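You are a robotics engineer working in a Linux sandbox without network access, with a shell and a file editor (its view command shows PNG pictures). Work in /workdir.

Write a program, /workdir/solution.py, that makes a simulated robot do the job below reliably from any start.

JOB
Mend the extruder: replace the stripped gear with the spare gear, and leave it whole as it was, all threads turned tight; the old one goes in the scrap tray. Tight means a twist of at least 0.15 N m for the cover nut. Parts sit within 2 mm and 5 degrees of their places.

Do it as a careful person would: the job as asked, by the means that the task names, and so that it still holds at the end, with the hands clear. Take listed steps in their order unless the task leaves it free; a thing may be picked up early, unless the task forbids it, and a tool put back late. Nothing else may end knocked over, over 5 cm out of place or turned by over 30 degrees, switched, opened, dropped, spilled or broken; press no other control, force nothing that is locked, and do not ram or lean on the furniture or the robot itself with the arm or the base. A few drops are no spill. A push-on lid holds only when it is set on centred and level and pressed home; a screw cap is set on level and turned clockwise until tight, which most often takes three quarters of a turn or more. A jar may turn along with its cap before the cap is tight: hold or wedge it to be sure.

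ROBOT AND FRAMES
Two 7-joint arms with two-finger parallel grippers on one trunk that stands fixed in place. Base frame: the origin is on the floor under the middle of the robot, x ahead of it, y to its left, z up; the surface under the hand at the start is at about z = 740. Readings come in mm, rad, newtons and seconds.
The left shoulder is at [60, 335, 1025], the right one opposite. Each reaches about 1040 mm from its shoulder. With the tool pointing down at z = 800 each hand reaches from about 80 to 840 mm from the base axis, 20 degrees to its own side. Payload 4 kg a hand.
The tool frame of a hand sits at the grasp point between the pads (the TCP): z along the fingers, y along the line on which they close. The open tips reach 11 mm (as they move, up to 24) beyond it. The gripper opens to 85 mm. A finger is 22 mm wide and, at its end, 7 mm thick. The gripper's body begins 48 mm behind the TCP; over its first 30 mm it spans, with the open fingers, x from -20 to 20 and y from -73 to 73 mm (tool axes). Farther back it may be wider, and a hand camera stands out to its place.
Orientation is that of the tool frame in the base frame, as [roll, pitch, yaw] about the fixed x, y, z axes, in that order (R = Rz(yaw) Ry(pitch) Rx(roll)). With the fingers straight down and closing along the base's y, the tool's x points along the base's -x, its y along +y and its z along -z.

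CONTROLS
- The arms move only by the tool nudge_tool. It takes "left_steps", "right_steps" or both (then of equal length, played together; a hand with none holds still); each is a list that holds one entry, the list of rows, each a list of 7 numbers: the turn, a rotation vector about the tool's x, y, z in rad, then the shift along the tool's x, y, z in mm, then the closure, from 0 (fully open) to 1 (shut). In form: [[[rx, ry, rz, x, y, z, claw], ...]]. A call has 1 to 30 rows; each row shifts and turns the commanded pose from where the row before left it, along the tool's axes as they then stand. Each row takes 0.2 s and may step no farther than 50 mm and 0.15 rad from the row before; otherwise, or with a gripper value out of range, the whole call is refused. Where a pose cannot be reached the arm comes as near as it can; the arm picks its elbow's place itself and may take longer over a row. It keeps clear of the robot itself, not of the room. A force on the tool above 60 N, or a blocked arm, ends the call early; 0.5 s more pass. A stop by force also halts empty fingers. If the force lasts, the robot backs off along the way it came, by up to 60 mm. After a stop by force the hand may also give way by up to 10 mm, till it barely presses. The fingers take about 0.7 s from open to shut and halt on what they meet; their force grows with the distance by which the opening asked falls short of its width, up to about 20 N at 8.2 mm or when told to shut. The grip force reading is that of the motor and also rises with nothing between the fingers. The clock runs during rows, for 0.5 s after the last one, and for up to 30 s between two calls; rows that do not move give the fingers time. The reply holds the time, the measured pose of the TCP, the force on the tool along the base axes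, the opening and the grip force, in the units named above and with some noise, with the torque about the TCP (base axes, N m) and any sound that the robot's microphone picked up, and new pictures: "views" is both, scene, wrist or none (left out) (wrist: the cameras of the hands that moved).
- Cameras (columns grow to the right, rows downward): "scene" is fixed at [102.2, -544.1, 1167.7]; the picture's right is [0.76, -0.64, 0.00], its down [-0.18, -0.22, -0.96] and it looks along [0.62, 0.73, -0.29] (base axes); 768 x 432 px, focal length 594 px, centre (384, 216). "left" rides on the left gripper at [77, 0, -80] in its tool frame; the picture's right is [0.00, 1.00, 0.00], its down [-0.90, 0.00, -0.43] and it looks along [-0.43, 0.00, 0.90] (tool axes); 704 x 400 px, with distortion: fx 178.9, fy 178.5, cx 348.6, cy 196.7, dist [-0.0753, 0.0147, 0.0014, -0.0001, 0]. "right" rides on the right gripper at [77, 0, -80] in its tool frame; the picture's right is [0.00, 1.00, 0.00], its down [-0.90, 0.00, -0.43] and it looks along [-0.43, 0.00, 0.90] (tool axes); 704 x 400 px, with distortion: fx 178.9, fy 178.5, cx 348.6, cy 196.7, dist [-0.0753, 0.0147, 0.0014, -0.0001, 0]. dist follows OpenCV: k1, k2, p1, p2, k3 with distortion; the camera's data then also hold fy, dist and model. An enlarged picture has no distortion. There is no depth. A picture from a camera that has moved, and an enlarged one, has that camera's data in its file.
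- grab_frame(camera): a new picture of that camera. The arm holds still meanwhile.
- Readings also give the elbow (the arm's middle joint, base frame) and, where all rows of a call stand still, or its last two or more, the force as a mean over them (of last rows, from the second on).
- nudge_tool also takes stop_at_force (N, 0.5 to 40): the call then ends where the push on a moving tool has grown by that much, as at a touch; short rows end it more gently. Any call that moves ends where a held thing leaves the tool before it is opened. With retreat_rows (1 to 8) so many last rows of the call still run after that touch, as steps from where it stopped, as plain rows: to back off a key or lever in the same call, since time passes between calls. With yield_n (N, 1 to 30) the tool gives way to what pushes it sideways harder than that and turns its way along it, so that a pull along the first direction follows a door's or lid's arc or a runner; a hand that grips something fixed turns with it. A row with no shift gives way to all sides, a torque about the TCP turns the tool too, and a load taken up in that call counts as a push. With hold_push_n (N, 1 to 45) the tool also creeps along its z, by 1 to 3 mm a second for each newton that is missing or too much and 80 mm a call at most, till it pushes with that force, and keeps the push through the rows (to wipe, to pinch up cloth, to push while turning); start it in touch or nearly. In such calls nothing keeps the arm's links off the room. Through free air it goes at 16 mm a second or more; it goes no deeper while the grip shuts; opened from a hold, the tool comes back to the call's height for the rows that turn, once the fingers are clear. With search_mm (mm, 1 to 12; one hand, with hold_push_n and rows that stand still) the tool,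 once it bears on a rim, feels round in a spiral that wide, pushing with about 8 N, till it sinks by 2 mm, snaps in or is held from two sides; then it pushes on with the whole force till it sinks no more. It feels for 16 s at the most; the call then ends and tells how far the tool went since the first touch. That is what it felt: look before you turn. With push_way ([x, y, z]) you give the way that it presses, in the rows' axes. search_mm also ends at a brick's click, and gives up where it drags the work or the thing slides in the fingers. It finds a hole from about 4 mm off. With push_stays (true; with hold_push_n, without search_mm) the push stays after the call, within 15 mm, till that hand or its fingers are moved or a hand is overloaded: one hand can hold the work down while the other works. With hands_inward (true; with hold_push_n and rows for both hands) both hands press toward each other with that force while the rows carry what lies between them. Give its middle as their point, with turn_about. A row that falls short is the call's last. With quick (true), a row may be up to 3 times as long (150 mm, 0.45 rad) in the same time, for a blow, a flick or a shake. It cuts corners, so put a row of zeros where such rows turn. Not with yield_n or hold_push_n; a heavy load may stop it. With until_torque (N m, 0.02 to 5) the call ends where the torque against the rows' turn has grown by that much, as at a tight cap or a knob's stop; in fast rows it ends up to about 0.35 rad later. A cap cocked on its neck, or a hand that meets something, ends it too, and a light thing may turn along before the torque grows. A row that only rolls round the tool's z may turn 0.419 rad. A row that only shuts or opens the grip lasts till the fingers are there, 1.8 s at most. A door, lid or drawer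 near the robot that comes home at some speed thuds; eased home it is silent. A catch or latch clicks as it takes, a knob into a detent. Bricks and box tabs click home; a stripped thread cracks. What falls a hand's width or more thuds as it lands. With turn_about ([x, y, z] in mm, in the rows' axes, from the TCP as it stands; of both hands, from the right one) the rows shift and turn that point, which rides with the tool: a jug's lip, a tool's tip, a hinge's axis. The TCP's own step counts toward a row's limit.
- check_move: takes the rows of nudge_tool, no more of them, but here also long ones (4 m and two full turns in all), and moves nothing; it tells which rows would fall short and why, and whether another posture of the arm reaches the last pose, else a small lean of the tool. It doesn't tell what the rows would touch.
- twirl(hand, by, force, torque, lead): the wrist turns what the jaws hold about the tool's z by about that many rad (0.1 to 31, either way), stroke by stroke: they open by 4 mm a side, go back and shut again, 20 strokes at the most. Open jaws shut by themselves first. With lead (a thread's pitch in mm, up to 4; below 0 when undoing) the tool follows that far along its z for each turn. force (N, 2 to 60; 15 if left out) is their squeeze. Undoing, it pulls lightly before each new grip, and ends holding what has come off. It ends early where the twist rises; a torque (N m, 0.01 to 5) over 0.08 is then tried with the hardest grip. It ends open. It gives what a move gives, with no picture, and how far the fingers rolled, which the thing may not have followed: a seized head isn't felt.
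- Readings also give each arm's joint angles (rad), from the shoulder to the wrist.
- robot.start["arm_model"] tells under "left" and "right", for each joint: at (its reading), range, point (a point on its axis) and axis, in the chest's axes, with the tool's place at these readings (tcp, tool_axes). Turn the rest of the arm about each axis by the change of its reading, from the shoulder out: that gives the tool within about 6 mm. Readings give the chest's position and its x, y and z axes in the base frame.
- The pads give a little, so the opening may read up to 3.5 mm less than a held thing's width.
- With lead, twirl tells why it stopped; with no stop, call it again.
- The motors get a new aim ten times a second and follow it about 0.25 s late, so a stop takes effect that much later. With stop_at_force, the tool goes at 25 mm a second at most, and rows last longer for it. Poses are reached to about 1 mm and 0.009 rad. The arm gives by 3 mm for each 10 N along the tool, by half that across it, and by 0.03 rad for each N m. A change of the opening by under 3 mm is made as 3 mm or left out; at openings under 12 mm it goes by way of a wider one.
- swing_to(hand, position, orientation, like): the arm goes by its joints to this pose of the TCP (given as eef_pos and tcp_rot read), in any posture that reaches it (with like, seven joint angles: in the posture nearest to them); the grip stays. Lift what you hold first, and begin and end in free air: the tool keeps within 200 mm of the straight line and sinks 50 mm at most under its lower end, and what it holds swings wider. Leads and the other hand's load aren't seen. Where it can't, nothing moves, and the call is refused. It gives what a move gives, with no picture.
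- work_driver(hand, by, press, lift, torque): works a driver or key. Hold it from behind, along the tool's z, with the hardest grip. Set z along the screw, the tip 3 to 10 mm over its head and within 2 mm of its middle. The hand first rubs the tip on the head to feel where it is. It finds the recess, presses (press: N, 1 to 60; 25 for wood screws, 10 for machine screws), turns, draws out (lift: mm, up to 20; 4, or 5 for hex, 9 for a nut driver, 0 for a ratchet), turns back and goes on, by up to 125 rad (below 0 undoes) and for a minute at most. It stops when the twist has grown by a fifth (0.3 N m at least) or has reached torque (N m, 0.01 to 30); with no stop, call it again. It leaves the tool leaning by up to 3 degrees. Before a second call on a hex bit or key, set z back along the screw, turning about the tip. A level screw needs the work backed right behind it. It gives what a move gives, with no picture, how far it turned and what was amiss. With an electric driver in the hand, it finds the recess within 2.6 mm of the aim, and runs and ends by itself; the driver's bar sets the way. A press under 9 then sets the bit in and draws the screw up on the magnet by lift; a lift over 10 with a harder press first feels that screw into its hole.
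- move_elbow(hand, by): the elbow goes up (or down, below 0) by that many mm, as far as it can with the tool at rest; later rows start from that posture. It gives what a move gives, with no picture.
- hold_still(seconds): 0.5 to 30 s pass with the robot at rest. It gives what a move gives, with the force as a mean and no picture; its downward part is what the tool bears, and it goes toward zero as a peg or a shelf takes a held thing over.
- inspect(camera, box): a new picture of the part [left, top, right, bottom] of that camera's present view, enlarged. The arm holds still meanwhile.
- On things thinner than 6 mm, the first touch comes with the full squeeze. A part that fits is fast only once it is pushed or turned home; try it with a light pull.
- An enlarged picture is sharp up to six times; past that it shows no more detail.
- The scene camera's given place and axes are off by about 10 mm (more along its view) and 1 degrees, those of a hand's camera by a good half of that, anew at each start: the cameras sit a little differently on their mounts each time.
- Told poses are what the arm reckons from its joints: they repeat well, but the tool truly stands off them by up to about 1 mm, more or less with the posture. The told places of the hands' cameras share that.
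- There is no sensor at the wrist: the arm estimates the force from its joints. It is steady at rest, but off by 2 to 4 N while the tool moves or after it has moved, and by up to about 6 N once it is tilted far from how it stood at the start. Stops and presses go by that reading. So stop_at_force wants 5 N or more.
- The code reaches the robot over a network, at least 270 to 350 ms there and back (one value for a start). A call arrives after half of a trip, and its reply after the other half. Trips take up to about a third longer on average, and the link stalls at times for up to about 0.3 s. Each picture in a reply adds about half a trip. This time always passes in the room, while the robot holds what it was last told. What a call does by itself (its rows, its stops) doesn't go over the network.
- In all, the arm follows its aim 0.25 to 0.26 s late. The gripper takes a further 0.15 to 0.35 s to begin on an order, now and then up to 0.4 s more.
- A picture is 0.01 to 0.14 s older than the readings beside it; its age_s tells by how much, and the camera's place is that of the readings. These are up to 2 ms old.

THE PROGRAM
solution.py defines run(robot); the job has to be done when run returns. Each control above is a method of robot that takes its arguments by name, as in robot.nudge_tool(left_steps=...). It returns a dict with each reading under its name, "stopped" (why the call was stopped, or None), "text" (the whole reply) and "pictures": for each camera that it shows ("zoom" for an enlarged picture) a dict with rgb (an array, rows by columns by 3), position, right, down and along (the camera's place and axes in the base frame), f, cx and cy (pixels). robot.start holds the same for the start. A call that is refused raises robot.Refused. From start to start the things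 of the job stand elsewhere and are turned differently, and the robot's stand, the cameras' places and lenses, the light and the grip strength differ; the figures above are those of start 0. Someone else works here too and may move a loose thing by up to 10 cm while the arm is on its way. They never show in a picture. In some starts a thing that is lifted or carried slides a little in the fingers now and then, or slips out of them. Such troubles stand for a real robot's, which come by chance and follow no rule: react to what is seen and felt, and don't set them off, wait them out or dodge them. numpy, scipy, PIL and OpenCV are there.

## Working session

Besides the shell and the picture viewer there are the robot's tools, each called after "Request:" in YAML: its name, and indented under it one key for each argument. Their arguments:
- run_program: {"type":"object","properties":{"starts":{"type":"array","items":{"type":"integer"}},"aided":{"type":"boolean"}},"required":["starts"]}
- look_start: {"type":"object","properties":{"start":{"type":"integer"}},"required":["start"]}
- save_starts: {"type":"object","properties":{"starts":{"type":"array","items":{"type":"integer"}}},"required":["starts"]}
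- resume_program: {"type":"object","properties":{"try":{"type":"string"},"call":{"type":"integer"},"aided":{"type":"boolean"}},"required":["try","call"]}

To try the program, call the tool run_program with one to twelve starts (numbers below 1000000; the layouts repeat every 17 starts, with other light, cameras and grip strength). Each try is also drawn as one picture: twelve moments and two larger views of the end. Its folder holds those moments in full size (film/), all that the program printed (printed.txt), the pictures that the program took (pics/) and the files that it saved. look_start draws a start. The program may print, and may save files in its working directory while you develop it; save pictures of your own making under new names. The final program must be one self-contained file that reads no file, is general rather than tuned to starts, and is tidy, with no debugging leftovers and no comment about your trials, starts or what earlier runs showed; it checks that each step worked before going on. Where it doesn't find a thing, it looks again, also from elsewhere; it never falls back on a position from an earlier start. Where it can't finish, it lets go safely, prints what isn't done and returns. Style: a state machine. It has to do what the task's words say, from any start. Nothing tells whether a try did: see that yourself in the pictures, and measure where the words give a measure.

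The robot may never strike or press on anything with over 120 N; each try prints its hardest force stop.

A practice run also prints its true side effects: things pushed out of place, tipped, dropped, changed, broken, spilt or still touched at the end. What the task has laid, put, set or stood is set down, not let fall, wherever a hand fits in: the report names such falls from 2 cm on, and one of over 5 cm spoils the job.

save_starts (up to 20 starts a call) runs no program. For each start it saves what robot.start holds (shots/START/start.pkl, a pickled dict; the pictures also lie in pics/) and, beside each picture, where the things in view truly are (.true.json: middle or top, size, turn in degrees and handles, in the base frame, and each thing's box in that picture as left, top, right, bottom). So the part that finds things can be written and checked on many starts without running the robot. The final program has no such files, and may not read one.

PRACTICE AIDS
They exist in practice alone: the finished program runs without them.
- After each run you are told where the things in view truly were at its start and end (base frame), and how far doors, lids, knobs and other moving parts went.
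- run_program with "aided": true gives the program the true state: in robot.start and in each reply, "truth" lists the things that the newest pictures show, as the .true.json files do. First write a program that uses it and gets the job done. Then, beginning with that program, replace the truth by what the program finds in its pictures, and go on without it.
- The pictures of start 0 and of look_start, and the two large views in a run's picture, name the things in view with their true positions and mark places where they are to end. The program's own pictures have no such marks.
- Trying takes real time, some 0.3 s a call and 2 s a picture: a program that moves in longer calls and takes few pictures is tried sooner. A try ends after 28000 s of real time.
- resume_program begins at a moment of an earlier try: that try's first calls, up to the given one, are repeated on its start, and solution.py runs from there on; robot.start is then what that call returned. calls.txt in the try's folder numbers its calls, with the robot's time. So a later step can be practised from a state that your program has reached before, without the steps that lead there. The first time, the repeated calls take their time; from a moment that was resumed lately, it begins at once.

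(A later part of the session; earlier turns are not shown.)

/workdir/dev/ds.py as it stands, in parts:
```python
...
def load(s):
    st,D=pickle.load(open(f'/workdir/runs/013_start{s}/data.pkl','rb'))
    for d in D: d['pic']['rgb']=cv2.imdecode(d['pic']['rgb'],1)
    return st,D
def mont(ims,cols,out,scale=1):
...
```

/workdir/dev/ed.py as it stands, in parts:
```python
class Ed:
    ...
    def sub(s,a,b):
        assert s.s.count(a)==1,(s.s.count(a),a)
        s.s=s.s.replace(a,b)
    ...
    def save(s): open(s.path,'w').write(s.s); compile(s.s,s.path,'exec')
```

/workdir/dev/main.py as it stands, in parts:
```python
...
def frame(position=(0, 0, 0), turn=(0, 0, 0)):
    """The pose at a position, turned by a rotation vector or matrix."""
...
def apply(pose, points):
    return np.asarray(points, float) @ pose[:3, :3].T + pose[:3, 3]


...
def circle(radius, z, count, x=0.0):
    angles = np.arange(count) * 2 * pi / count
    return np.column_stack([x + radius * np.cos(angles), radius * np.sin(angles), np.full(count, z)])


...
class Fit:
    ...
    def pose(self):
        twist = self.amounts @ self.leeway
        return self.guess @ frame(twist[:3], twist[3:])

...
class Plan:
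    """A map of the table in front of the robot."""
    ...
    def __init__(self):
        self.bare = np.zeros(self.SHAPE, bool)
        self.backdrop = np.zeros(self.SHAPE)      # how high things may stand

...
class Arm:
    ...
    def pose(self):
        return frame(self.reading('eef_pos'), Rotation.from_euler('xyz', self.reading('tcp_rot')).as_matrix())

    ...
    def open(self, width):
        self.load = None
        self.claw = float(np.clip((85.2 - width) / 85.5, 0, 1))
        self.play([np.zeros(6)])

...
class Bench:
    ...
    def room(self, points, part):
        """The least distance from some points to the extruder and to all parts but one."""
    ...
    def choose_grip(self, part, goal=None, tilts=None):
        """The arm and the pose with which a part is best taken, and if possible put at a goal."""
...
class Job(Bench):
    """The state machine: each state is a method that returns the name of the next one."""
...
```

```bash
cd /workdir/dev; sed -n 1,200p fake.py; ls ../runs/*/dbg.pkl
```

```text
"""kinematic stand-in for the robot, with perception stubbed by the truth"""
import sys, types, pickle, time, traceback, numpy as np, main as m
from main import *
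LAY={0:0,1:1,2:2,3:3,4:4,6:6,7:7,8:8,12:12,16:16}
START=pickle.load(open('/workdir/shots/0/start.pkl','rb'))
class Refused(Exception): pass
class T: pass
class Fake:
    Refused=Refused
    def __init__(s,lay,seed,slips,verbose):
        s.rnd=np.random.default_rng(seed); s.verbose=verbose; s.n=0; s.notes=[]; s.slips=slips; s.clock=0
        D=pickle.load(open('/workdir/runs/016_start%d/dbg.pkl'%lay,'rb'))
        s.bare=np.unpackbits(D['bare'])[:380*520].reshape(380,520)>0
        s.site=[d['site'] for d in D['views'] if d['site'] is not None][-1].copy(); s.site[2,3]=740
        tr={t['name']:t for d in D['views'] for t in d['truth'] if 'centre' in t}
        s.things=[]
        def add(part,pose,turns=None):
            t=T(); t.part,t.pose,t.turns=part,pose,turns; s.things.append(t); return t
        for x in STUDS: add(Nut('nut',frame((x,0,99.5))),s.site@frame((x,0,99.5)),38.2)
        add(Cover('cover',frame((0,0,85))),s.site@frame((0,0,85)))
        s.old=add(OldGear('old',frame((SEAT,0,68))),s.site@frame((SEAT,0,68)))
        add(SpareGear('spare',frame((SEAT,0,68))),frame([*tr['spare gear']['centre'][:2],759]))
        s.tray=add(Tray('tray'),frame([*tr['scrap tray']['centre'][:2],758],Z*np.radians(tr['scrap tray']['yaw'])))
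        s.arm={}
        for h in ('left','right'):
            a=T(); a.pose=frame(START[h+'_eef_pos'],Rotation.from_euler('xyz',START[h+'_tcp_rot']).as_matrix()); a.w=85.3; a.f=0; a.hold=None; a.side=1 if h=='left' else -1
            a.wind=a.side*yaw_of(a.pose); a.name=h; s.arm[h]=a
        s.start=dict(s.reply(),pictures=START['pictures'])
    def note(s,*a):
        f=sys._getframe(1); st=[]
        while f:
            if f.f_code.co_filename.endswith('main.py') and f.f_code.co_name not in ('call','play','run','<genexpr>'): st.append(f.f_code.co_name)
            f=f.f_back
        t=' '.join(map(str,a))+' @'+'>'.join(st[::-1])
        if not s.notes or s.notes[-1][1].split('@')[1]!=t.split('@')[1] or s.notes[-1][1][:8]!=t[:8] or t[0]=='>' and s.notes[-1][1]!=t: s.notes.append((s.n,t))
    def reply(s,stopped=None):
        r=dict(stopped=stopped,text='',clock=s.clock)
        for h,a in s.arm.items():
            r[h+'_eef_pos']=list(a.pose[:3,3]); r[h+'_tcp_rot']=list(Rotation.from_matrix(a.pose[:3,:3]).as_euler('xyz')); r[h+'_width']=a.w; r[h+'_gripper_force']=a.f
            r[h+'_joint angles']=[0]*6+[2.45-a.wind]
        return r
    def homes(s,t):
        if t.part.home is None: return []
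        return [s.site@frame((x,0,99.5+THREAD)) for x in STUDS] if isinstance(t.part,Nut) else [s.site@t.part.home]
    def floor(s,t,pose):
        """how far the thing is over what bears it"""
        for h in s.homes(t):
            if gap(h,pose)<1.5 and pose[2,2]>.995: return pose[2,3]-h[2,3]
        if gap(pose,s.tray.pose)<30: return t.part.bottom(pose)-744
        return t.part.bottom(pose)-740
    def settle(s,t):
        fall=s.floor(t,t.pose)
        if fall>3: s.note('FALL %.0f'%fall,t.part.name)
        t.pose=raised(t.pose,-fall); c=t.pose[2,2]
        z0=t.part.bottom(t.pose)
        if any(gap(h,t.pose)<1.5 for h in s.homes(t)):
            if isinstance(t.part,Nut): t.turns=0
            return
        tilt=np.arccos(np.clip(c,-1,1)); nut=isinstance(t.part,Nut)
        rests=[(.55,0),(.95,.78),(1.9,1.57),(9,pi)] if nut else [(.12,0),(1.3,.41),(9,2.39)] if isinstance(t.part,Gear) else [(9,0)]
        new=next(r for lim,r in rests if tilt<lim); ax=np.cross(Z,t.pose[:3,2])
        if norm(ax)>1e-6: t.pose=frame(t.pose[:3,3],Rotation.from_rotvec(ax/norm(ax)*(new-tilt)).as_matrix()@t.pose[:3,:3]); t.pose=raised(t.pose,z0-t.part.bottom(t.pose))
        if tilt>.1: s.note('SETTLE',t.part.name,'%.0f->%.0f'%(np.degrees(tilt),np.degrees(new)))
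    def drop(s,a):
        t=a.hold; a.hold=None; a.w=0; a.f=8
        at=t.pose[:3,3].copy()
        for h in s.homes(t):
            if gap(h,t.pose)<1.5 and s.rnd.random()<.7 and not any(o is not t and type(o.part) is type(t.part) and gap(o.pose,h)<5 for o in s.things): t.pose=h; t.turns=0; s.note('SLIP home',t.part.name); return
        tilt=np.radians(s.rnd.choice([0,0,45,90,180] if isinstance(t.part,Nut) else [0,23.5,23.5,137] if isinstance(t.part,Gear) else [0]))
        for k in range(999):
            p=frame([*(at[:2]+s.rnd.normal(size=2)*(15+k)),0])@spin(s.rnd.uniform(0,7))@frame(turn=X*tilt); p=raised(p,740-t.part.bottom(p))
            pts=np.vstack([apply(p,t.part.body),apply(p,t.part.body*[.5,1,1]),apply(p,t.part.body*[0,1,1]),p[None,:3,3]])
            if s.dist(pts,t)>3 and gap(p,s.tray.pose)>60 and apply(inv(s.site),p[:3,3])[1]>(70 if isinstance(t.part,Cover) else -40 if abs(apply(inv(s.site),p[:3,3])[0])<85 else -80) and (s.dist(pts,t)>15 or not isinstance(t.part,Cover)): break
        t.pose=p; s.note('SLIP',t.part.name,'tilt %.0f'%np.degrees(tilt),'at',apply(inv(s.site),p[:3,3]).round())
    def dist(s,pts,skip,ext=True):
        d=np.inf; s.hit=None
        for name,pose,boxes in [('extruder',s.site,EXTRUDER_BOXES)]*ext+[(t.part.name,t.pose,t.part.boxes) for t in s.things if t is not skip]:
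            l=apply(inv(pose),pts)[:,None]; o=np.maximum(boxes[:,0]-l,l-boxes[:,1]); v=np.where((o<0).all(2),o.max(2),norm(o.clip(0),axis=2)).min(initial=np.inf)
            if v<d: d,s.hit=v,name
        return d
    def between(s,a):
        for t in s.things[:5]:
            l=inv(a.pose)@t.pose; c=apply(l,Z*getattr(t.part,'waist',0)); 
            if isinstance(t.part,Gear) and a.w<45: c=apply(l,Z*5.5); w=14
            else: w=46.5 if isinstance(t.part,Gear) else t.part.width
            if abs(c[0])<12 and abs(c[1])<(a.w-w)/2+.5 and 0<c[2]<fingertip(w)+3: return t,w
        return None,0
    def check(s,a):
        sh=np.array([60,335*a.side,1025]); st=norm(apply(a.pose,-Z*WRIST)-sh)
        if st>728: s.note('REACH %.0f'%st)
        if not -.62<a.wind<5.5: s.note('WIND %.2f'%a.wind)
        pts=apply(a.pose,hand_cloud(round(max(a.w,1))));low=pts[pts[:,2]<850]
        if pts[:,2].min()<739: s.note('TABLE %.1f'%(pts[:,2].min()-740))
        if len(low):
            near=a.hold or min(s.things[:5],key=lambda t:norm(t.pose[:3,3]-apply(a.pose,Z*18)))
            if norm(near.pose[:3,3]-apply(a.pose,Z*18))>45: near=None
            d=s.dist(low,near)
            if d<-.5: s.note('HIT',s.hit,'%.1f'%d)
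        if a.hold is not None:
            t=a.hold
            if not any(gap(h,t.pose)<2 for h in s.homes(t)) and s.dist(apply(t.pose,t.part.body),t)<-1.5: s.note('LOADHIT',t.part.name,s.hit)
        o=s.arm['left' if a.name=='right' else 'right']
        if gap(o.pose,a.pose)<170: s.note('ARMS %.0f'%gap(o.pose,a.pose))
    def nudge_tool(s,left_steps=None,right_steps=None,stop_at_force=None,**k):
        s.n+=1; a=s.arm['left' if left_steps else 'right']; rows=(left_steps or right_steps)[0]; s.clock+=1
        for row in rows:
            row=np.array(row); s.clock+=.2
            if norm(row[3:6])>50 or norm(row[:3])>(.419 if norm(row[:2])+norm(row[3:6])<1e-9 else .15): raise Refused('row')
            w=85.2-85.5*row[6]
            if a.hold is not None and w>a.w+.5:
                t=a.hold; a.hold=None; a.f=0
                if not t.turns: s.settle(t)
            if a.hold is None:
                t,tw=s.between(a) if w<a.w else (None,0)
                if t and w<tw:
                    l=inv(a.pose)@t.pose@frame(turn=X*1e-3+Y*1e-3); sq=Rotation.align_vectors([l[:3,2]*[1,0,1]],[l[:3,2]])[0].as_matrix()
                    a.hold,a.w,a.f=t,tw,20; a.rel=frame(l[:3,3]*[1,0,1],sq@l[:3,:3]) if not t.turns else l
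                else: a.w=max(w,0)
            new=a.pose@frame(row[3:6],row[:3]); stop=None
            if a.hold is not None and a.hold.turns:
                t=a.hold; d=np.clip(t.turns+row[2],0,38.2)-t.turns; t.turns+=d; t.pose=raised(t.pose@spin(-d),-d*PITCH/2/pi*(t.turns<37.7))
                if norm(row[3:6])>1: s.note('PULL on threaded nut'); return s.reply('force')
            elif a.hold is not None:
                f=s.floor(a.hold,new@a.rel)
                if f<-1e-6 and new[2,3]<a.pose[2,3]:
                    new=raised(new,-f); stop='touch'
                    if not stop_at_force and f<-.5: s.note('RAM',a.hold.part.name,'%.1f'%f)
                a.hold.pose=new@a.rel
            elif stop_at_force and apply(new,hand_cloud(round(a.w)))[:,2].min()<740: new=raised(new,740-apply(new,hand_cloud(round(a.w)))[:,2].min()); stop='touch'
            a.wind+=a.side*wrapped(yaw_of(new)-yaw_of(a.pose)); a.pose=new; s.check(a)
            if stop: return s.reply(stop)
            if a.hold is not None and not a.hold.turns and s.slips and s.floor(a.hold,a.hold.pose)>5 and s.rnd.random()<.012:
                s.slips-=1; s.drop(a); return s.reply('the held thing has left the tool')
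        return s.reply()
    def twirl(s,hand,by,lead,force,torque=None):
        s.n+=1; a=s.arm[hand]; t,_=s.between(a); s.clock+=65; d=np.clip(by,-12.5,16); stop=None
        if t is None or t.turns is None: s.note('TWIRL on nothing'); return dict(s.reply(),**{'fingers rolled':d})
        new=np.clip(t.turns+d,0,38.2 if by<0 else 37.9); 
        if new==0: stop='it has come off its thread and is still held'
        if new==37.9 and by>0: stop='the twist at the wrist rose'
        d=new-t.turns; t.turns=new; dz=-d*PITCH/2/pi; t.pose=raised(t.pose@spin(-d),dz); a.pose=raised(a.pose,dz); a.w=32.6; a.f=0
        if new==0: a.hold,a.w,a.f=t,22,20; a.pose=raised(a.pose,5); t.pose=raised(t.pose,5); a.rel=inv(a.pose)@t.pose
        return dict(s.reply(stop),**{'fingers rolled':d})
    def hold_still(s,seconds): s.n+=1; s.clock+=1; return s.reply()
    IMG=np.zeros((400,704,3),np.float32)
    def inspect(s,camera,box):
        s.n+=1; s.clock+=1; L=START['pictures'][camera]; k=704/(box[2]-box[0])
        if not(0<=box[0]<box[2]<=704 and 0<=box[1]<box[3]<=400): raise Refused('box %s'%box)
        return dict(stopped=None,pictures=dict(zoom=dict(rgb=s.IMG,f=L['f']*k*.96,cx=(L['cx']-box[0])*k,cy=(L['cy']-box[1])*k)))
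W=None
def res(pose,q): return types.SimpleNamespace(pose=pose,quality=q)
def seen(view,t): return view.shows(apply(t.pose,np.vstack([t.part.footprint,t.part.footprint*.5]))).mean()>.3
def fit_part(views,part,guess,leeway):
    if isinstance(part,NutPair):
        p=raised(W.site,99.5); return res(min((p,p@spin(pi)),key=lambda q:abs(wrapped(yaw_of(q)-yaw_of(guess)))),.8)
    for t in W.things:
        if type(t.part) is type(part):
            d=inv(guess)@t.pose; yaw=np.arctan2(d[1,0]-d[0,1],d[0,0]+d[1,1]); per=part.symmetry if isinstance(part,Tray) else part.period
            p=t.pose@spin(-(yaw if not part.fit_yaw else per*np.round(yaw/per))); d=inv(guess)@p
            tw=np.r_[d[:3,3],Rotation.from_matrix(d[:3,:3]).as_rotvec()*20]; L=leeway*[1,1,1,20,20,20]
            am=np.linalg.lstsq(L.T,tw,rcond=None)[0].clip(-1.3,1.3)
            if norm(am@L-tw)<1.5:
                if not seen(views[-1],t): W.note('UNSEEN',part.name); continue
                return res(p@frame(W.rnd.normal(size=3)*.15),.8)
    return res(guess,.2)
def fit_anyhow(view,part,point,depth):
    eye=view.camera[:3,3]; u=(point-eye)/norm(point-eye)
    for t in W.things:
        if type(t.part) is type(part) and seen(view,t):
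            d=apply(t.pose,Z*part.waist)-point
            if norm(np.cross(d,u))<13 and abs(d@u)<depth: return [res(t.pose,.8)]
    return [res(frame(point),.2)]
def spots(plan,view,part,tz,h):
    eye=view.camera[:3,3]
    return [frame(eye+(t.pose[:3,3]-eye)*(tz+h-eye[2])/(t.pose[2,3]-eye[2]),Z*(yaw_of(t.pose)%part.symmetry if part.symmetry else 0)) for t in W.things if type(t.part) is type(part) and seen(view,t)]
def chart(plan,view,tz): plan.bare=W.bare
def rib(view,pose): return wrapped(12*yaw_of(min(W.things[:2],key=lambda t:gap(t.pose,pose)).pose))
m.fit_part,m.fit_anyhow,m.Plan.spots,m.Plan.chart,m.rib_phase,m.Arm.calibrate=fit_part,fit_anyhow,spots,chart,rib,lambda a:a.open(25)
m.print=lambda *a:W.note('>>',*a)
def go(lay,seed,slips):
    global W
    W=Fake(lay,seed,slips,0); t=time.process_time(); job=Job(W)
    try: job.run()
    except Exception: W.note('EXC',traceback.format_exc()[-600:].replace('@',''))
    ok=all(t.turns==38.2 for t in W.things[:2]) and all(norm(t.pose[:3,3]-W.homes(t)[0][:3,3])<1 for t in (W.things[2],W.things[4])) and gap(W.old.pose,W.tray.pose)<30
    return ok,W,time.process_time()-t
if __name__=='__main__':
    slips=int(sys.argv[1]); quiet='q' in sys.argv
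    for a in [a for a in sys.argv[2:] if a!='q'] or LAY:
        seed=int(a); lay=seed if seed in LAY else list(LAY)[seed%10]
        ok,w,t=go(lay,seed,slips); notes=[x for x in w.notes if 'is mended' not in x[1]]
        if not quiet or not ok or any(not x.startswith(('>>','SETTLE','SLIP','REACH 73')) for n,x in notes): print('seed',seed,'layout',lay,'OK' if ok else 'FAILED','calls',w.n,'clock %.0f cpu %.0f'%(w.clock,t),flush=True)
        for n,x in notes[:24]:
            if not(quiet and ok and x.startswith(('>>','SETTLE','SLIP','REACH 73'))): print('    ',n,x[:700] if x.startswith('EXC') else x[:150])
../runs/015_start0/dbg.pkl
../runs/015_start1/dbg.pkl
../runs/015_start4/dbg.pkl
../runs/016_start0/dbg.pkl
../runs/016_start1/dbg.pkl
../runs/016_start12/dbg.pkl
../runs/016_start16/dbg.pkl
../runs/016_start2/dbg.pkl
../runs/016_start3/dbg.pkl
../runs/016_start4/dbg.pkl
../runs/016_start6/dbg.pkl
../runs/016_start7/dbg.pkl
../runs/016_start8/dbg.pkl
../runs/017_start0/dbg.pkl
../runs/017_start3/dbg.pkl
../runs/017_start4/dbg.pkl
../runs/017_start7/dbg.pkl
../runs/017_start8/dbg.pkl
../runs/018_start3/dbg.pkl
../runs/019_start3/dbg.pkl
../runs/020_start0/dbg.pkl
../runs/020_start10/dbg.pkl
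../runs/020_start11/dbg.pkl
../runs/020_start13/dbg.pkl
../runs/020_start14/dbg.pkl
../runs/020_start15/dbg.pkl
../runs/020_start2/dbg.pkl
../runs/020_start3/dbg.pkl
../runs/020_start5/dbg.pkl
../runs/020_start6/dbg.pkl
../runs/020_start7/dbg.pkl
../runs/020_start9/dbg.pkl
../runs/021_start1/dbg.pkl
../runs/021_start3/dbg.pkl
../runs/021_start4/dbg.pkl
../runs/021_start6/dbg.pkl
../runs/021_start8/dbg.pkl
../runs/021_start9/dbg.pkl
../runs/022_start0/dbg.pkl
../runs/022_start10/dbg.pkl
../runs/022_start11/dbg.pkl
../runs/022_start2/dbg.pkl
../runs/022_start5/dbg.pkl
../runs/022_start7/dbg.pkl
```

```bash
cd /workdir/dev; cat ed.py ds.py ov.py ev.sh lg.sh; cat ../shots/0/pics/000_scene.true.json | python -c "
import json,sys
for t in json.load(sys.stdin): print(t)" | cut -c1-330
```

```text
class Ed:
    def __init__(s,path='main.py'): s.path=path; s.s=open(path).read()
    def sub(s,a,b):
        assert s.s.count(a)==1,(s.s.count(a),a)
        s.s=s.s.replace(a,b)
    def between(s,a,b,new):
        assert s.s.count(a)==1,(s.s.count(a),a)
        i=s.s.index(a); j=s.s.index(b,i+1)
        s.s=s.s[:i]+new+s.s[j:]
    def save(s): open(s.path,'w').write(s.s); compile(s.s,s.path,'exec')
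import pickle, cv2, numpy as np, glob
STARTS=[1,2,3,4,5,6,7,8,10,12,13,16]
def load(s):
    st,D=pickle.load(open(f'/workdir/runs/013_start{s}/data.pkl','rb'))
    for d in D: d['pic']['rgb']=cv2.imdecode(d['pic']['rgb'],1)
    return st,D
def mont(ims,cols,out,scale=1):
    h=max(i.shape[0] for i in ims); w=max(i.shape[1] for i in ims)
    rows=(len(ims)+cols-1)//cols
    M=np.zeros((rows*h,cols*w,3),np.uint8)
    for k,i in enumerate(ims):
        if i.ndim==2: i=np.dstack([i]*3)
        M[k//cols*h:k//cols*h+i.shape[0],k%cols*w:k%cols*w+i.shape[1]]=i
    if scale!=1: M=cv2.resize(M,None,fx=scale,fy=scale,interpolation=cv2.INTER_AREA)
    cv2.imwrite(out,M[...,::-1])
def tools(D):
    """tool pose of each picture: camera-implied, less that hand's steady offset"""
    from eng import frame,campose,MN,inv
    off={d['hand']:(campose(d['pic'])@inv(MN))[:3,3]-d['pose'][0] for d in D if d['tag']=='narrow'}
    for d in D:
        T=campose(d['pic'])@inv(MN); T[:3,3]-=off[d['hand']]; d['tool']=T
def rectify(v,c,half,res,z=None):
    from eng import sample
    g=np.arange(-half,half,res); yy,xx=np.meshgrid(g,g)
    P=np.dstack([c[0]+xx,c[1]+yy,np.full_like(xx,c[2])])
    return sample(v.rgb,v.pixels(P))
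import sys, pickle, cv2, numpy as np, glob
import main as m
from ds import mont
PARTS={'cover nut':m.Nut,'cover':m.Cover,'spare gear':m.SpareGear,'stripped gear':m.OldGear,'scrap tray':m.Tray,'extruder':m.NutPair}
def views(run):
    run='/workdir/runs/'+run; out={}
    D=pickle.load(open(run+'/dbg.pkl','rb'))['views']
    F=sorted(glob.glob(run+'/pics/*_zoom.png'),key=lambda f:int(f.split('/')[-1].split('_')[0]))
    for d,f in zip(D[::-1],F[::-1]): d['file']=f; out[d['n']]=d
    return out
def view(d):
    rgb=cv2.imread(d['file'])[...,::-1]
    return m.View(dict(rgb=rgb,f=d['f'],cx=d['c'][0],cy=d['c'][1]),d['tool'],d['mount'],d['width'])
def draw(im,v,part,pose,col=(255,0,255)):
    rows=part.outline(m.apply(m.inv(pose),v.camera[:3,3])); P=m.apply(pose,rows[:,:3])
    for p,s in zip(v.pixels(P),v.shows(P)):
        cv2.circle(im,tuple(int(round(x*16)) for x in p),14,col if s else (0,120,255),-1,cv2.LINE_AA,4)
def pic(d,fits=True):
    v=view(d); im=np.ascontiguousarray(v.rgb.astype(np.uint8)); t=str(d['n'])
    if fits and d.get('fits'):
        name,g,l,p,q=max(d['fits'],key=lambda f:f[4]); draw(im,v,PARTS[name](name),p); t+=' q%.2f'%q
    cv2.putText(im,t,(5,22),0,.7,(0,255,0),2); return im
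if __name__=='__main__':
    ims=[]; fits=True; scale=.9
    for a in sys.argv[1:]:
        if a=='raw': fits=False
        elif a.startswith('x'): scale=float(a[1:])
        elif 'start' in a: V=views(a)
        else: ims.append(pic(V[int(a)],fits))
    mont(ims,min(len(ims),2 if scale>.7 else 3),'m.png',scale)
#!/bin/sh
# the events of a run: setbacks, what examine found with the truth before it, grips of fallen parts
awk '/TRUTH/{t[$2 $3]=$0; last=$0} /^[0-9]+ t/{n=$1} /FIT anyhow/{a=$0} /EXAMINE/{sub(/.*err/,"err",a); print n, $0, a} /^!!!|^DROP/{print n,$0} /recover>take>grasp>shut|take>grasp>shut/&&/recover/{print}' /workdir/runs/$1/log.txt | sed 's/   */ /g; s/!!! SETBACK/!/' | cut -c1-150
#!/bin/sh
# lg.sh run from to
awk -v a="$2" -v b="$3" '/^[0-9]+ /{n=$1} n>=a&&n<=b' /workdir/runs/$1/log.txt | grep -v ">look \|^[0-9]* t[0-9]* . .*look  " | sed -e 's/ the force on the tool changed by as much as was asked.*/ TOUCH/' -e 's/; the commanded pose.*//' -e "s/{'stop_at_force': \([0-9]*\)}/f\1/" -e 's/ Tz/ T/' -e 's/, /,/g' -e 's/^\([0-9]* t[0-9]* .\) \(state>\)\?[a-z_]*>/\1 /' | cut -c1-${4:-190}
time_s
things
```

```bash
cd /workdir/dev; python - <<'E'
import json,glob
for s in sorted(glob.glob('../shots/*'),key=lambda s:int(s.split('/')[-1]))[:17]:
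    T={}
    for f in glob.glob(s+'/pics/*.true.json'):
        for t in json.load(open(f))['things']:
            T[(t['name'],tuple(t.get('centre') or t.get('top')))]=t
    print(s[9:], [(t['name'][:22],t.get('centre') or t.get('top'),t.get('size'),t.get('yaw'),t.get('tilt')) for t in T.values() if 'leaflet' in t['name'] or 'spare' in t['name']], sorted({k[0] for k in T}) if s.endswith('/0') else '')
E
cat > t13.py <<'E'
"""grip feasibility of the spare gear round its place, on the real maps"""
import sys, types, pickle, glob, numpy as np, cv2, main as m
from main import *
from ds import mont
START=pickle.load(open('/workdir/shots/0/start.pkl','rb'))
def restore(run,which=1):
    D=pickle.load(open('/workdir/runs/%s/dbg.pkl'%run,'rb')); ks=sorted(D['snaps'])
    s=pickle.loads(D['snaps'][which if which in D['snaps'] and which>1 else ks[which]])
    job=Job(types.SimpleNamespace(start=START)); job.site,job.table_z=s['site'],s['table_z']
    job.plan.bare=np.unpackbits(s['bare'])[:job.plan.bare.size].reshape(job.plan.SHAPE)>0; job.plan.backdrop=s['backdrop'].astype(float)
    for p,d in zip(job.parts,s['parts']): p.__dict__.update(d)
    for a,d in zip(job.arms,s['arms']): a.site,a.mount=d['site'],d['mount']
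    return job
def base(job):
    im=np.uint8(np.dstack([job.plan.backdrop.clip(0,100)*2+40,job.plan.bare*100+40,job.plan.bare*100+40])); return cv2.resize(im,None,fx=3,fy=3,interpolation=0)
def one(run):
    job=restore(run); im=base(job); part=job.spare; p0=part.pose.copy(); bad=n=0
    for p in (*job.nuts,job.cover): p.lost=True
    job.old.lost=True
    for x in range(-100,101,14):
        for y in range(-100,101,14):
            if np.hypot(x,y)>100: continue
            part.pose=frame((x,y,0))@p0
            if job.room(apply(part.pose,part.body),part)<1 or job.room(part.pose[None,:3,3],part)<1: continue
            try: arm,tool=job.choose_grip(part,job.site@part.home); col=(0,255,0) if arm.side>0 else (0,200,255)
            except Setback: col=(255,255,0); bad+=1
            n+=1; c=(part.pose[:2,3]-Plan.CORNER)*1.5; cv2.circle(im,(int(c[1]),int(c[0])),4,col,-1)
    c=((p0[:2,3]-Plan.CORNER)*1.5).astype(int); c=np.clip(c,200,[900,1300]); im=np.ascontiguousarray(im[c[0]-200:c[0]+200,c[1]-200:c[1]+200][::-1,::-1]); cv2.putText(im,run,(5,20),0,.6,(255,255,255),2); return im
if __name__=='__main__':
    from multiprocessing import Pool
    mont(Pool(8).map(one,sys.argv[1:]),4,'m.png',.8)
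E
nproc; time OMP_NUM_THREADS=1 python t13.py 022_start0 021_start1 022_start2 021_start3 021_start4 022_start5 021_start6 021_start8 021_start9 020_start15 022_start10 020_start13
```

```text
0 [('spare gear', [706.0, -97.0, 759.0], [48.0, 47.0, 38.0], -147.0, 0)] ['blue motor driver', 'cover nut', 'extruder cover', 'gold motor driver', 'scrap tray', 'spare gear', 'stripped gear', 'wireless module', 'yellow fuse']
1 [('spare gear', [605.0, -215.0, 759.0], [48.0, 47.0, 38.0], 43.0, 0), ('extruder leaflet', [813.0, 52.0, 873.0], [420.0, 193.0, 265.0], -83.0, 0)] 
2 [('spare gear', [706.0, -243.0, 759.0], [48.0, 47.0, 38.0], 172.0, 0)] 
3 [('spare gear', [665.0, 32.0, 759.0], [48.0, 47.0, 38.0], -109.0, 0)] 
4 [('spare gear', [790.0, -192.0, 759.0], [48.0, 47.0, 38.0], 173.0, 0)] 
5 [('spare gear', [707.0, -247.0, 759.0], [48.0, 47.0, 38.0], -8.0, 0)] 
6 [('spare gear', [623.0, -120.0, 759.0], [48.0, 47.0, 38.0], 135.0, 0)] 
7 [('spare gear', [399.0, 96.0, 759.0], [48.0, 47.0, 38.0], -85.0, 0), ('extruder leaflet', [815.0, 203.0, 873.0], [420.0, 193.0, 265.0], -94.0, 0)] 
8 [('spare gear', [707.0, 11.0, 759.0], [48.0, 47.0, 38.0], -39.0, 0)] 
9 [('spare gear', [687.0, -120.0, 759.0], [48.0, 47.0, 38.0], -24.0, 0)] 
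10 [('spare gear', [524.0, 112.0, 759.0], [48.0, 47.0, 38.0], 4.0, 0)] 
11 [('spare gear', [505.0, 56.0, 759.0], [48.0, 47.0, 38.0], -10.0, 0)] 
12 [('spare gear', [551.0, -32.0, 759.0], [48.0, 47.0, 38.0], -99.0, 0)] 
13 [('spare gear', [492.0, -105.0, 759.0], [48.0, 47.0, 38.0], -142.0, 0)] 
14 [('spare gear', [470.0, -69.0, 759.0], [48.0, 47.0, 38.0], 162.0, 0)] 
15 [('spare gear', [698.0, -148.0, 759.0], [48.0, 47.0, 38.0], -94.0, 0)] 
16 [('spare gear', [392.0, -244.0, 759.0], [48.0, 47.0, 38.0], -178.0, 0)] 
2multiprocessing.pool.RemoteTraceback: 
"""
Traceback (most recent call last):
  File "/workdir/dev/t13.py", line 17, in one
    job=restore(run); im=base(job); part=job.spare; p0=part.pose.copy(); bad=n=0
                                                       ^^^^^^^^^^^^^^
AttributeError: 'NoneType' object has no attribute 'copy'
"""

The above exception was the direct cause of the following exception:

Traceback (most recent call last):
  File "/workdir/dev/t13.py", line 31, in <module>
    mont(Pool(8).map(one,sys.argv[1:]),4,'m.png',.8)
         ~~~~~~~~~~~^^^^^^^^^^^^^^^^^^
AttributeError: 'NoneType' object has no attribute 'copy'

real	2m14.063s
user	4m4.815s
sys	0m0.446s
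```

```bash
cd /workdir/dev; python - <<'E'
from ed import Ed
e=Ed('t13.py')
e.sub("s=pickle.loads(D['snaps'][which if which in D['snaps'] and which>1 else ks[which]])","s=pickle.loads(D['snaps'][which]) if which in D['snaps'] else next(s for s in map(pickle.loads,(D['snaps'][k] for k in ks)) if s['state']==which)")
e.sub("which=1","which='lift_cover'")
e.sub("Pool(8)","Pool(2)")
e.sub("range(-100,101,14):\n        for y in range(-100,101,14)","range(-90,101,20):\n        for y in range(-90,101,20)")
e.save()
E
time OMP_NUM_THREADS=1 python t13.py 022_start0 021_start1 022_start2 021_start3 021_start4 022_start5 021_start6 021_start8 021_start9 020_start15 022_start10 020_start13
```

```text
Traceback (most recent call last):
  File "/workdir/dev/t13.py", line 31, in <module>
    mont(Pool(2).map(one,sys.argv[1:]),4,'m.png',.8)
    ~~~~^^^^^^^^^^^^^^^^^^^^^^^^^^^^^^^^^^^^^^^^^^^^
  File "/workdir/dev/ds.py", line 8, in mont
    h=max(i.shape[0] for i in ims); w=max(i.shape[1] for i in ims)
  File "/workdir/dev/ds.py", line 8, in <genexpr>
    h=max(i.shape[0] for i in ims); w=max(i.shape[1] for i in ims)
          ^^^^^^^
AttributeError: 'NoneType' object has no attribute 'shape'

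real	1m2.037s
user	1m49.694s
sys	0m0.142s
```

View /workdir/dev/m.png

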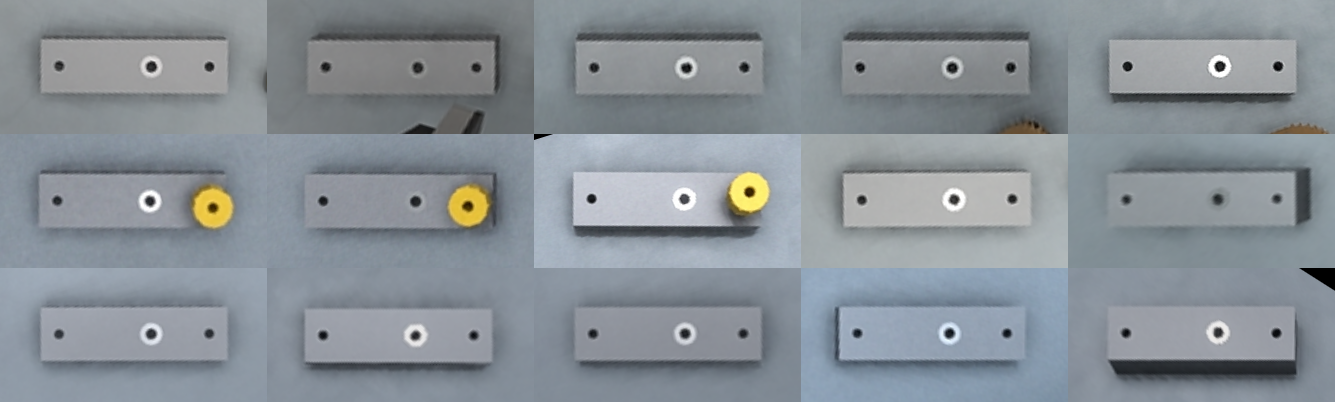

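```bash
cd /workdir/dev; rm -f m.png; sed -n 14,32p t13.py
```

```text
def base(job):
    im=np.uint8(np.dstack([job.plan.backdrop.clip(0,100)*2+40,job.plan.bare*100+40,job.plan.bare*100+40])); return cv2.resize(im,None,fx=3,fy=3,interpolation=0)
def one(run):
    job=restore(run); im=base(job); part=job.spare; p0=part.pose.copy(); bad=n=0
    for p in (*job.nuts,job.cover): p.lost=True
    job.old.lost=True
    for x in range(-90,101,20):
        for y in range(-90,101,20):
            if np.hypot(x,y)>100: continue
            part.pose=frame((x,y,0))@p0
            if job.room(apply(part.pose,part.body),part)<1 or job.room(part.pose[None,:3,3],part)<1: continue
            try: arm,tool=job.choose_grip(part,job.site@part.home); col=(0,255,0) if arm.side>0 else (0,200,255)
            except Setback: col=(255,255,0); bad+=1
            n+=1; c=(part.pose[:2,3]-Plan.CORNER)*1.5; cv2.circle(im,(int(c[1]),int(c[0])),4,col,-1)
    c=((p0[:2,3]-Plan.CORNER)*1.5).astype(int); c=np.clip(c,200,[900,1300]); im=np.ascontiguousarray(im[c[0]-200:c[0]+200,c[1]-200:c[1]+200][::-1,::-1]); cv2.putText(im,run,(5,20),0,.6,(255,255,255),2); return im
if __name__=='__main__':
    from multiprocessing import Pool
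    mont(Pool(2).map(one,sys.argv[1:]),4,'m.png',.8)
```

```bash
cd /workdir/dev; time OMP_NUM_THREADS=1 python t13.py 022_start0 021_start1 022_start2 021_start3 021_start4 022_start5 021_start6 021_start8 021_start9 022_start10 022_start11 022_start7
```

```text
real	1m19.897s
user	2m19.422s
sys	0m0.133s
```

View /workdir/dev/m.png

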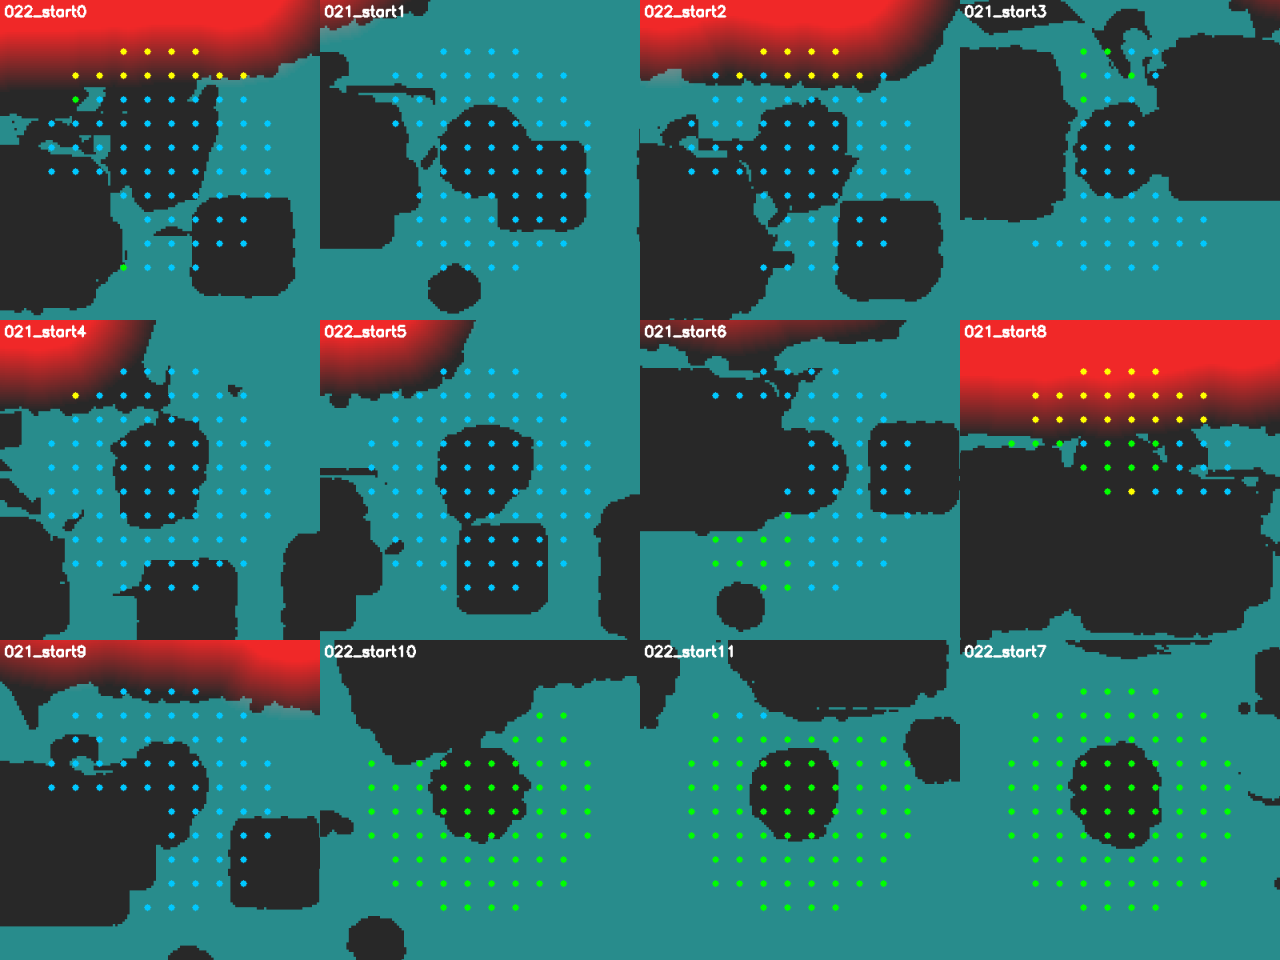

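```bash
cd /workdir/runs; for r in 021_start*; do echo == $r; grep -n -B4 -A3 "SETBACK" $r/log.txt | grep -v FIT | cut -c1-210 | head -40; done; echo; awk '$1>=85 && $1<=150' 023_start31/calls.txt | tr '\n' ';' | cut -c1-2500; ls 023_start31/pics | grep png | tr '\n' ' '
```

```text
== 021_start1
== 021_start3
99-120 t592 r lift_cover>take>lift>feel {'stop_at_force': 14} [680.4, -76.2, 871.7] y-1.57 F [-0.8, -0.6, -2.6] Tz 0.02 w 31.9 41.9  
100-121 t593 r lift_cover>take>lift>rise>move  [680.4, -76.3, 883.5] y-1.57 F [-0.8, -0.3, -2.1] Tz 0.05 w 31.9 41.6  
101-122 t595 r lift_cover>park>travel>move  [461.9, -132.5, 882.9] y-1.57 F [-0.3, 0.7, -0.4] Tz 0.07 w 31.2 0.1  
102-123 t596 r lift_cover>park>travel>move  [461.7, -132.6, 876.6] y-1.57 F [-0.6, -1.0, -1.2] Tz -0.03 w 0.0 23.8 stopped in row 1 (right hand): the held thing left the tool; the commanded pose is now the meas
103:!!! SETBACK the cover slipped out of the fingers
104-124 t597 r let_go>rise>move  [461.6, -132.9, 883.8] y-1.57 F [0.0, -0.3, -1.7] Tz 0.09 w 0.0 23.8  
105-=== RECOVER after call 124
106-125 t600 r recover>find_again>search>travel>move  [491.9, -132.8, 939.6] y-0.30 F [-1.5, -0.6, -0.5] Tz 0.13 w 0.0 23.6  
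== 021_start4
== 021_start6
208-231 t735 r screw_on>put_home>take>reach_for>lower>feel {'stop_at_force': 6} [514.9, -72.1, 769.8] y-0.52 F [1.3, -0.6, 2.4] Tz -0.03 w 37.9 0.1  
209-232 t736 r screw_on>put_home>take>reach_for>lower>feel {'stop_at_force': 6} [515.6, -71.8, 766.5] y-0.52 F [2.2, -0.3, 1.2] Tz 0.07 w 37.9 0.0  
210-233 t738 r screw_on>put_home>take>grasp>shut  [515.6, -71.7, 766.8] y-0.52 F [2.2, -0.3, 1.1] Tz 0.05 w 0.0 24.3  
211-234 t739 r screw_on>put_home>take>grasp>open  [515.6, -71.7, 766.8] y-0.52 F [2.2, -0.4, 1.2] Tz 0.06 w 37.9 0.1  
212:!!! SETBACK the fingers did not close on the cover nut
213-235 t741 r let_go>rise>move  [515.1, -72.0, 884.6] y-0.52 F [1.2, -0.3, -0.5] Tz 0.07 w 37.9 0.2  
214-=== RECOVER after call 235
215-236 t742 r recover>find_again>search>travel>move  [544.9, -72.2, 940.5] y-0.30 F [0.3, 0.2, -0.1] Tz 0.03 w 37.9 0.1  
== 021_start8
97-117 t572 r lift_cover>take>reach_for>lower>feel {'stop_at_force': 6} [630.9, -26.5, 847.9] y-1.57 F [-0.8, 1.1, 2.3] Tz 0.01 w 40.7 0.0  
98-118 t573 r lift_cover>take>reach_for>lower>feel {'stop_at_force': 6} [630.7, -26.5, 845.9] y-1.56 F [-0.8, -0.4, 1.9] Tz -0.03 w 40.7 0.0  
99-119 t574 r lift_cover>take>grasp>shut  [630.9, -26.5, 846.2] y-1.57 F [-0.6, -0.4, 2.2] Tz -0.03 w 31.8 20.5  
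100-122 t578 r lift_cover>take>lift>feel {'stop_at_force': 14} [630.7, -26.7, 868.0] y-1.57 F [-1.0, 0.2, 1.2] Tz 0.17 w 0.0 13.0 stopped in row 8 (right hand): the held thing left the tool; the commanded pose 
101:!!! SETBACK the cover slipped out of the fingers
102-123 t579 r let_go>rise>move  [630.6, -26.8, 884.0] y-1.57 F [-0.5, 1.2, 0.9] Tz 0.04 w 0.0 13.8  
103-=== RECOVER after call 123
104-124 t582 r recover>find_again>travel>move  [631.2, -26.2, 885.1] y-0.30 F [-1.6, 1.2, 1.4] Tz 0.04 w 0.0 13.2  
--
263:!!! SETBACK the cover is nowhere to be seen
264-=== RECOVER after call 293
265-294 t815 l recover>find_again>travel>move  [631.0, -26.6, 884.5] y0.30 F [-0.2, 1.4, 0.3] Tz -0.22 w 24.8 0.0  
--
355-384 t942 l fit_cover>put_home>take>reach_for>lower>feel {'stop_at_force': 6} [402.7, -53.7, 764.7] y1.58 F [-1.5, 1.2, -0.2] Tz -0.1 w 40.7 0.0  
356-385 t944 l fit_cover>put_home>take>grasp>shut  [402.6, -53.6, 764.6] y1.58 F [-1.6, 1.2, -0.2] Tz -0.09 w 31.8 20.5  
357-386 t945 l fit_cover>put_home>take>lift>feel {'stop_at_force': 14} [402.5, -53.7, 770.6] y1.58 F [-0.5, 0.7, -1.2] Tz -0.25 w 31.8 20.9  
358-387 t946 l fit_cover>put_home>take>lift>rise>move  [403.0, -53.4, 885.4] y1.58 F [-1.3, -0.3, -1.0] Tz -0.16 w 31.8 20.8  
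359:!!! SETBACK the cover cannot be put in place with this grip
360-388 t948 l let_go>park>travel>move  [419.0, 126.7, 883.0] y1.58 F [-0.2, -0.3, -0.3] Tz -0.23 w 31.8 21.0  
361-389 t950 l let_go>park>travel>move  [419.8, 126.1, 779.0] y1.57 F [-1.3, 0.1, -0.3] Tz -0.23 w 31.8 20.4  
362-390 t953 l let_go>park>set_down>feel {'stop_at_force': 6} [420.8, 125.8, 764.4] y1.57 F [-0.4, -0.5, 1.5] Tz -0.2 w 31.8 21.5 stopped in row 7 (left hand): the force on the tool changed by as much as was as
--
482-500 t1264 r screw_on>put_home>take>reach_for>move  [514.5, 18.8, 801.5] y-0.52 F [-0.4, 0.4, 2.7] Tz 0.03 w 38.9 0.0  
483-      TRUTH cover nut [516.0, -52.0, 747.0] yaw -91.0 tilt 0
485:!!! SETBACK the cover nut is not where it was
486-503 t1268 r let_go>rise>move  [514.7, 18.7, 884.3] y-0.52 F [-0.5, 0.7, 2.7] Tz -0.06 w 38.9 0.0  
487-=== RECOVER after call 503
488-504 t1269 r recover>find_again>search>travel>move  [543.7, 18.0, 940.5] y-0.30 F [-0.8, 0.3, 0.8] Tz -0.03 w 38.9 0.1  
== 021_start9

85 112.0 s inspect;86 113.8 s nudge_tool;87 115.9 s nudge_tool;88 117.3 s hold_still;89 117.6 s inspect;90 118.9 s nudge_tool;91 120.3 s hold_still;92 120.7 s inspect;93 122.2 s nudge_tool;94 123.3 s nudge_tool;95 125.5 s nudge_tool;96 126.8 s nudge_tool;97 197.7 s twirl;98 267.9 s twirl;99 335.5 s twirl;100 336.8 s hold_still;101 337.2 s inspect;102 340.3 s nudge_tool;103 342.7 s nudge_tool;104 344.3 s nudge_tool;105 346.6 s nudge_tool;106 348.0 s nudge_tool;107 349.4 s nudge_tool;108 350.8 s hold_still;109 351.1 s inspect;110 352.8 s nudge_tool;111 355.6 s nudge_tool;112 357.1 s nudge_tool;113 360.2 s nudge_tool;114 361.5 s hold_still;115 361.9 s inspect;116 363.1 s nudge_tool;117 364.5 s hold_still;118 364.8 s inspect;119 366.4 s nudge_tool;120 367.5 s nudge_tool;121 369.7 s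 nudge_tool;122 370.9 s nudge_tool;123 434.3 s twirl;124 504.3 s twirl;125 571.3 s twirl;126 572.7 s hold_still;127 573.1 s inspect;128 576.2 s nudge_tool;129 581.9 s nudge_tool;130 583.8 s nudge_tool;131 585.5 s nudge_tool;132 587.6 s nudge_tool;133 589.1 s nudge_tool;134 590.7 s nudge_tool;135 592.1 s hold_still;136 592.4 s inspect;137 594.1 s nudge_tool;138 595.7 s nudge_tool;139 598.2 s nudge_tool;140 599.5 s hold_still;141 599.9 s inspect;142 603.1 s nudge_tool;143 604.5 s hold_still;144 604.8 s inspect;145 606.4 s nudge_tool;146 609.2 s nudge_tool;147 610.6 s hold_still;148 611.0 s inspect;149 614.2 s nudge_tool;150 615.6 s hold_still;
000_left.png 000_right.png 000_scene.png 007_zoom.png 011_zoom.png 014_zoom.png 017_zoom.png 020_zoom.png 024_zoom.png 028_zoom.png 030_zoom.png 033_zoom.png 035_zoom.png 037_zoom.png 040_zoom.png 042_zoom.png 046_zoom.png 048_zoom.png 051_zoom.png 053_zoom.png 055_zoom.png 058_zoom.png 064_zoom.png 068_zoom.png 071_zoom.png 074_zoom.png 077_zoom.png 081_zoom.png 085_zoom.png 087_zoom.png 090_zoom.png 092_zoom.png 094_zoom.png 097_zoom.png 100_zoom.png 103_zoom.png 107_zoom.png 111_zoom.png 124_zoom.png 132_zoom.png 139_zoom.png 142_zoom.png 154_zoom.png 163_zoom.png 168_zoom.png 172_zoom.png 176_zoom.png 179_zoom.png 184_zoom.png 187_zoom.png 195_zoom.png 201_zoom.png 203_zoom.png 208_zoom.png 212_zoom.png 219_zoom.png 225_zoom.png 231_zoom.png 237_zoom.png 240_zoom.png 251_zoom.png 258_zoom.png 265_zoom.png 268_zoom.png 279_zoom.png 288_zoom.png 294_zoom.png 297_zoom.png 308_zoom.png 315_zoom.png 317_zoom.png 323_zoom.png 329_zoom.png 334_zoom.png 339_zoom.png 348_zoom.png 356_zoom.png 364_zoom.png 370_zoom.png 373_zoom.png 385_zoom.png 392_zoom.png 394_zoom.png 400_zoom.png 406_zoom.png 411_zoom.png 416_zoom.png 425_zoom.png 433_zoom.png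 441_zoom.png 
```

```bash
cd /workdir/dev; cat mont.py; python - <<'E'
import cv2
from ds import mont
ims=[]
for n in (168,172,176,179,184,187,195,201,203):
    im=cv2.imread('../runs/023_start31/pics/%03d_zoom.png'%n)[...,::-1].copy(); cv2.putText(im,str(n),(5,22),0,.8,(0,255,0),2); ims.append(im)
mont(ims,3,'m.png',.62)
E
awk '$1>=150 && $1<=185' ../runs/023_start31/calls.txt | tr '\n' ';'
```

```text
import sys,cv2,numpy as np
out=sys.argv[1]; cols=int(sys.argv[2]); fs=sys.argv[3:]
ims=[]
for f in fs:
    i=cv2.imread(f); c=np.zeros((400,704,3),np.uint8)
    if i.shape[1]>704 or i.shape[0]>400:
        k=min(704/i.shape[1],400/i.shape[0]); i=cv2.resize(i,None,fx=k,fy=k,interpolation=cv2.INTER_AREA)
    c[:i.shape[0],:i.shape[1]]=i[:400,:704]
    cv2.putText(c,'/'.join(f.split('/')[-3:]),(4,14),0,.45,(0,255,255),1); ims.append(c)
while len(ims)%cols: ims.append(ims[0]*0)
cv2.imwrite(out,np.vstack([np.hstack(ims[i:i+cols]) for i in range(0,len(ims),cols)]))
150 615.6 s hold_still;151 616.0 s inspect;152 620.0 s nudge_tool;153 621.5 s nudge_tool;154 625.1 s nudge_tool;155 626.5 s hold_still;156 626.9 s inspect;157 628.2 s nudge_tool;158 629.6 s hold_still;159 629.9 s inspect;160 631.5 s nudge_tool;161 632.8 s nudge_tool;162 635.2 s nudge_tool;163 636.4 s nudge_tool;164 638.4 s nudge_tool;165 639.7 s hold_still;166 640.1 s inspect;167 643.2 s nudge_tool;168 644.4 s nudge_tool;169 647.0 s nudge_tool;170 649.9 s nudge_tool;171 651.3 s hold_still;172 651.6 s inspect;173 657.2 s hold_still;174 657.5 s inspect;175 659.8 s nudge_tool;176 662.0 s nudge_tool;177 665.3 s nudge_tool;178 666.6 s hold_still;179 666.9 s inspect;180 668.3 s nudge_tool;181 669.6 s hold_still;182 670.0 s inspect;183 671.9 s nudge_tool;184 672.9 s nudge_tool;185 675.1 s nudge_tool;
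```

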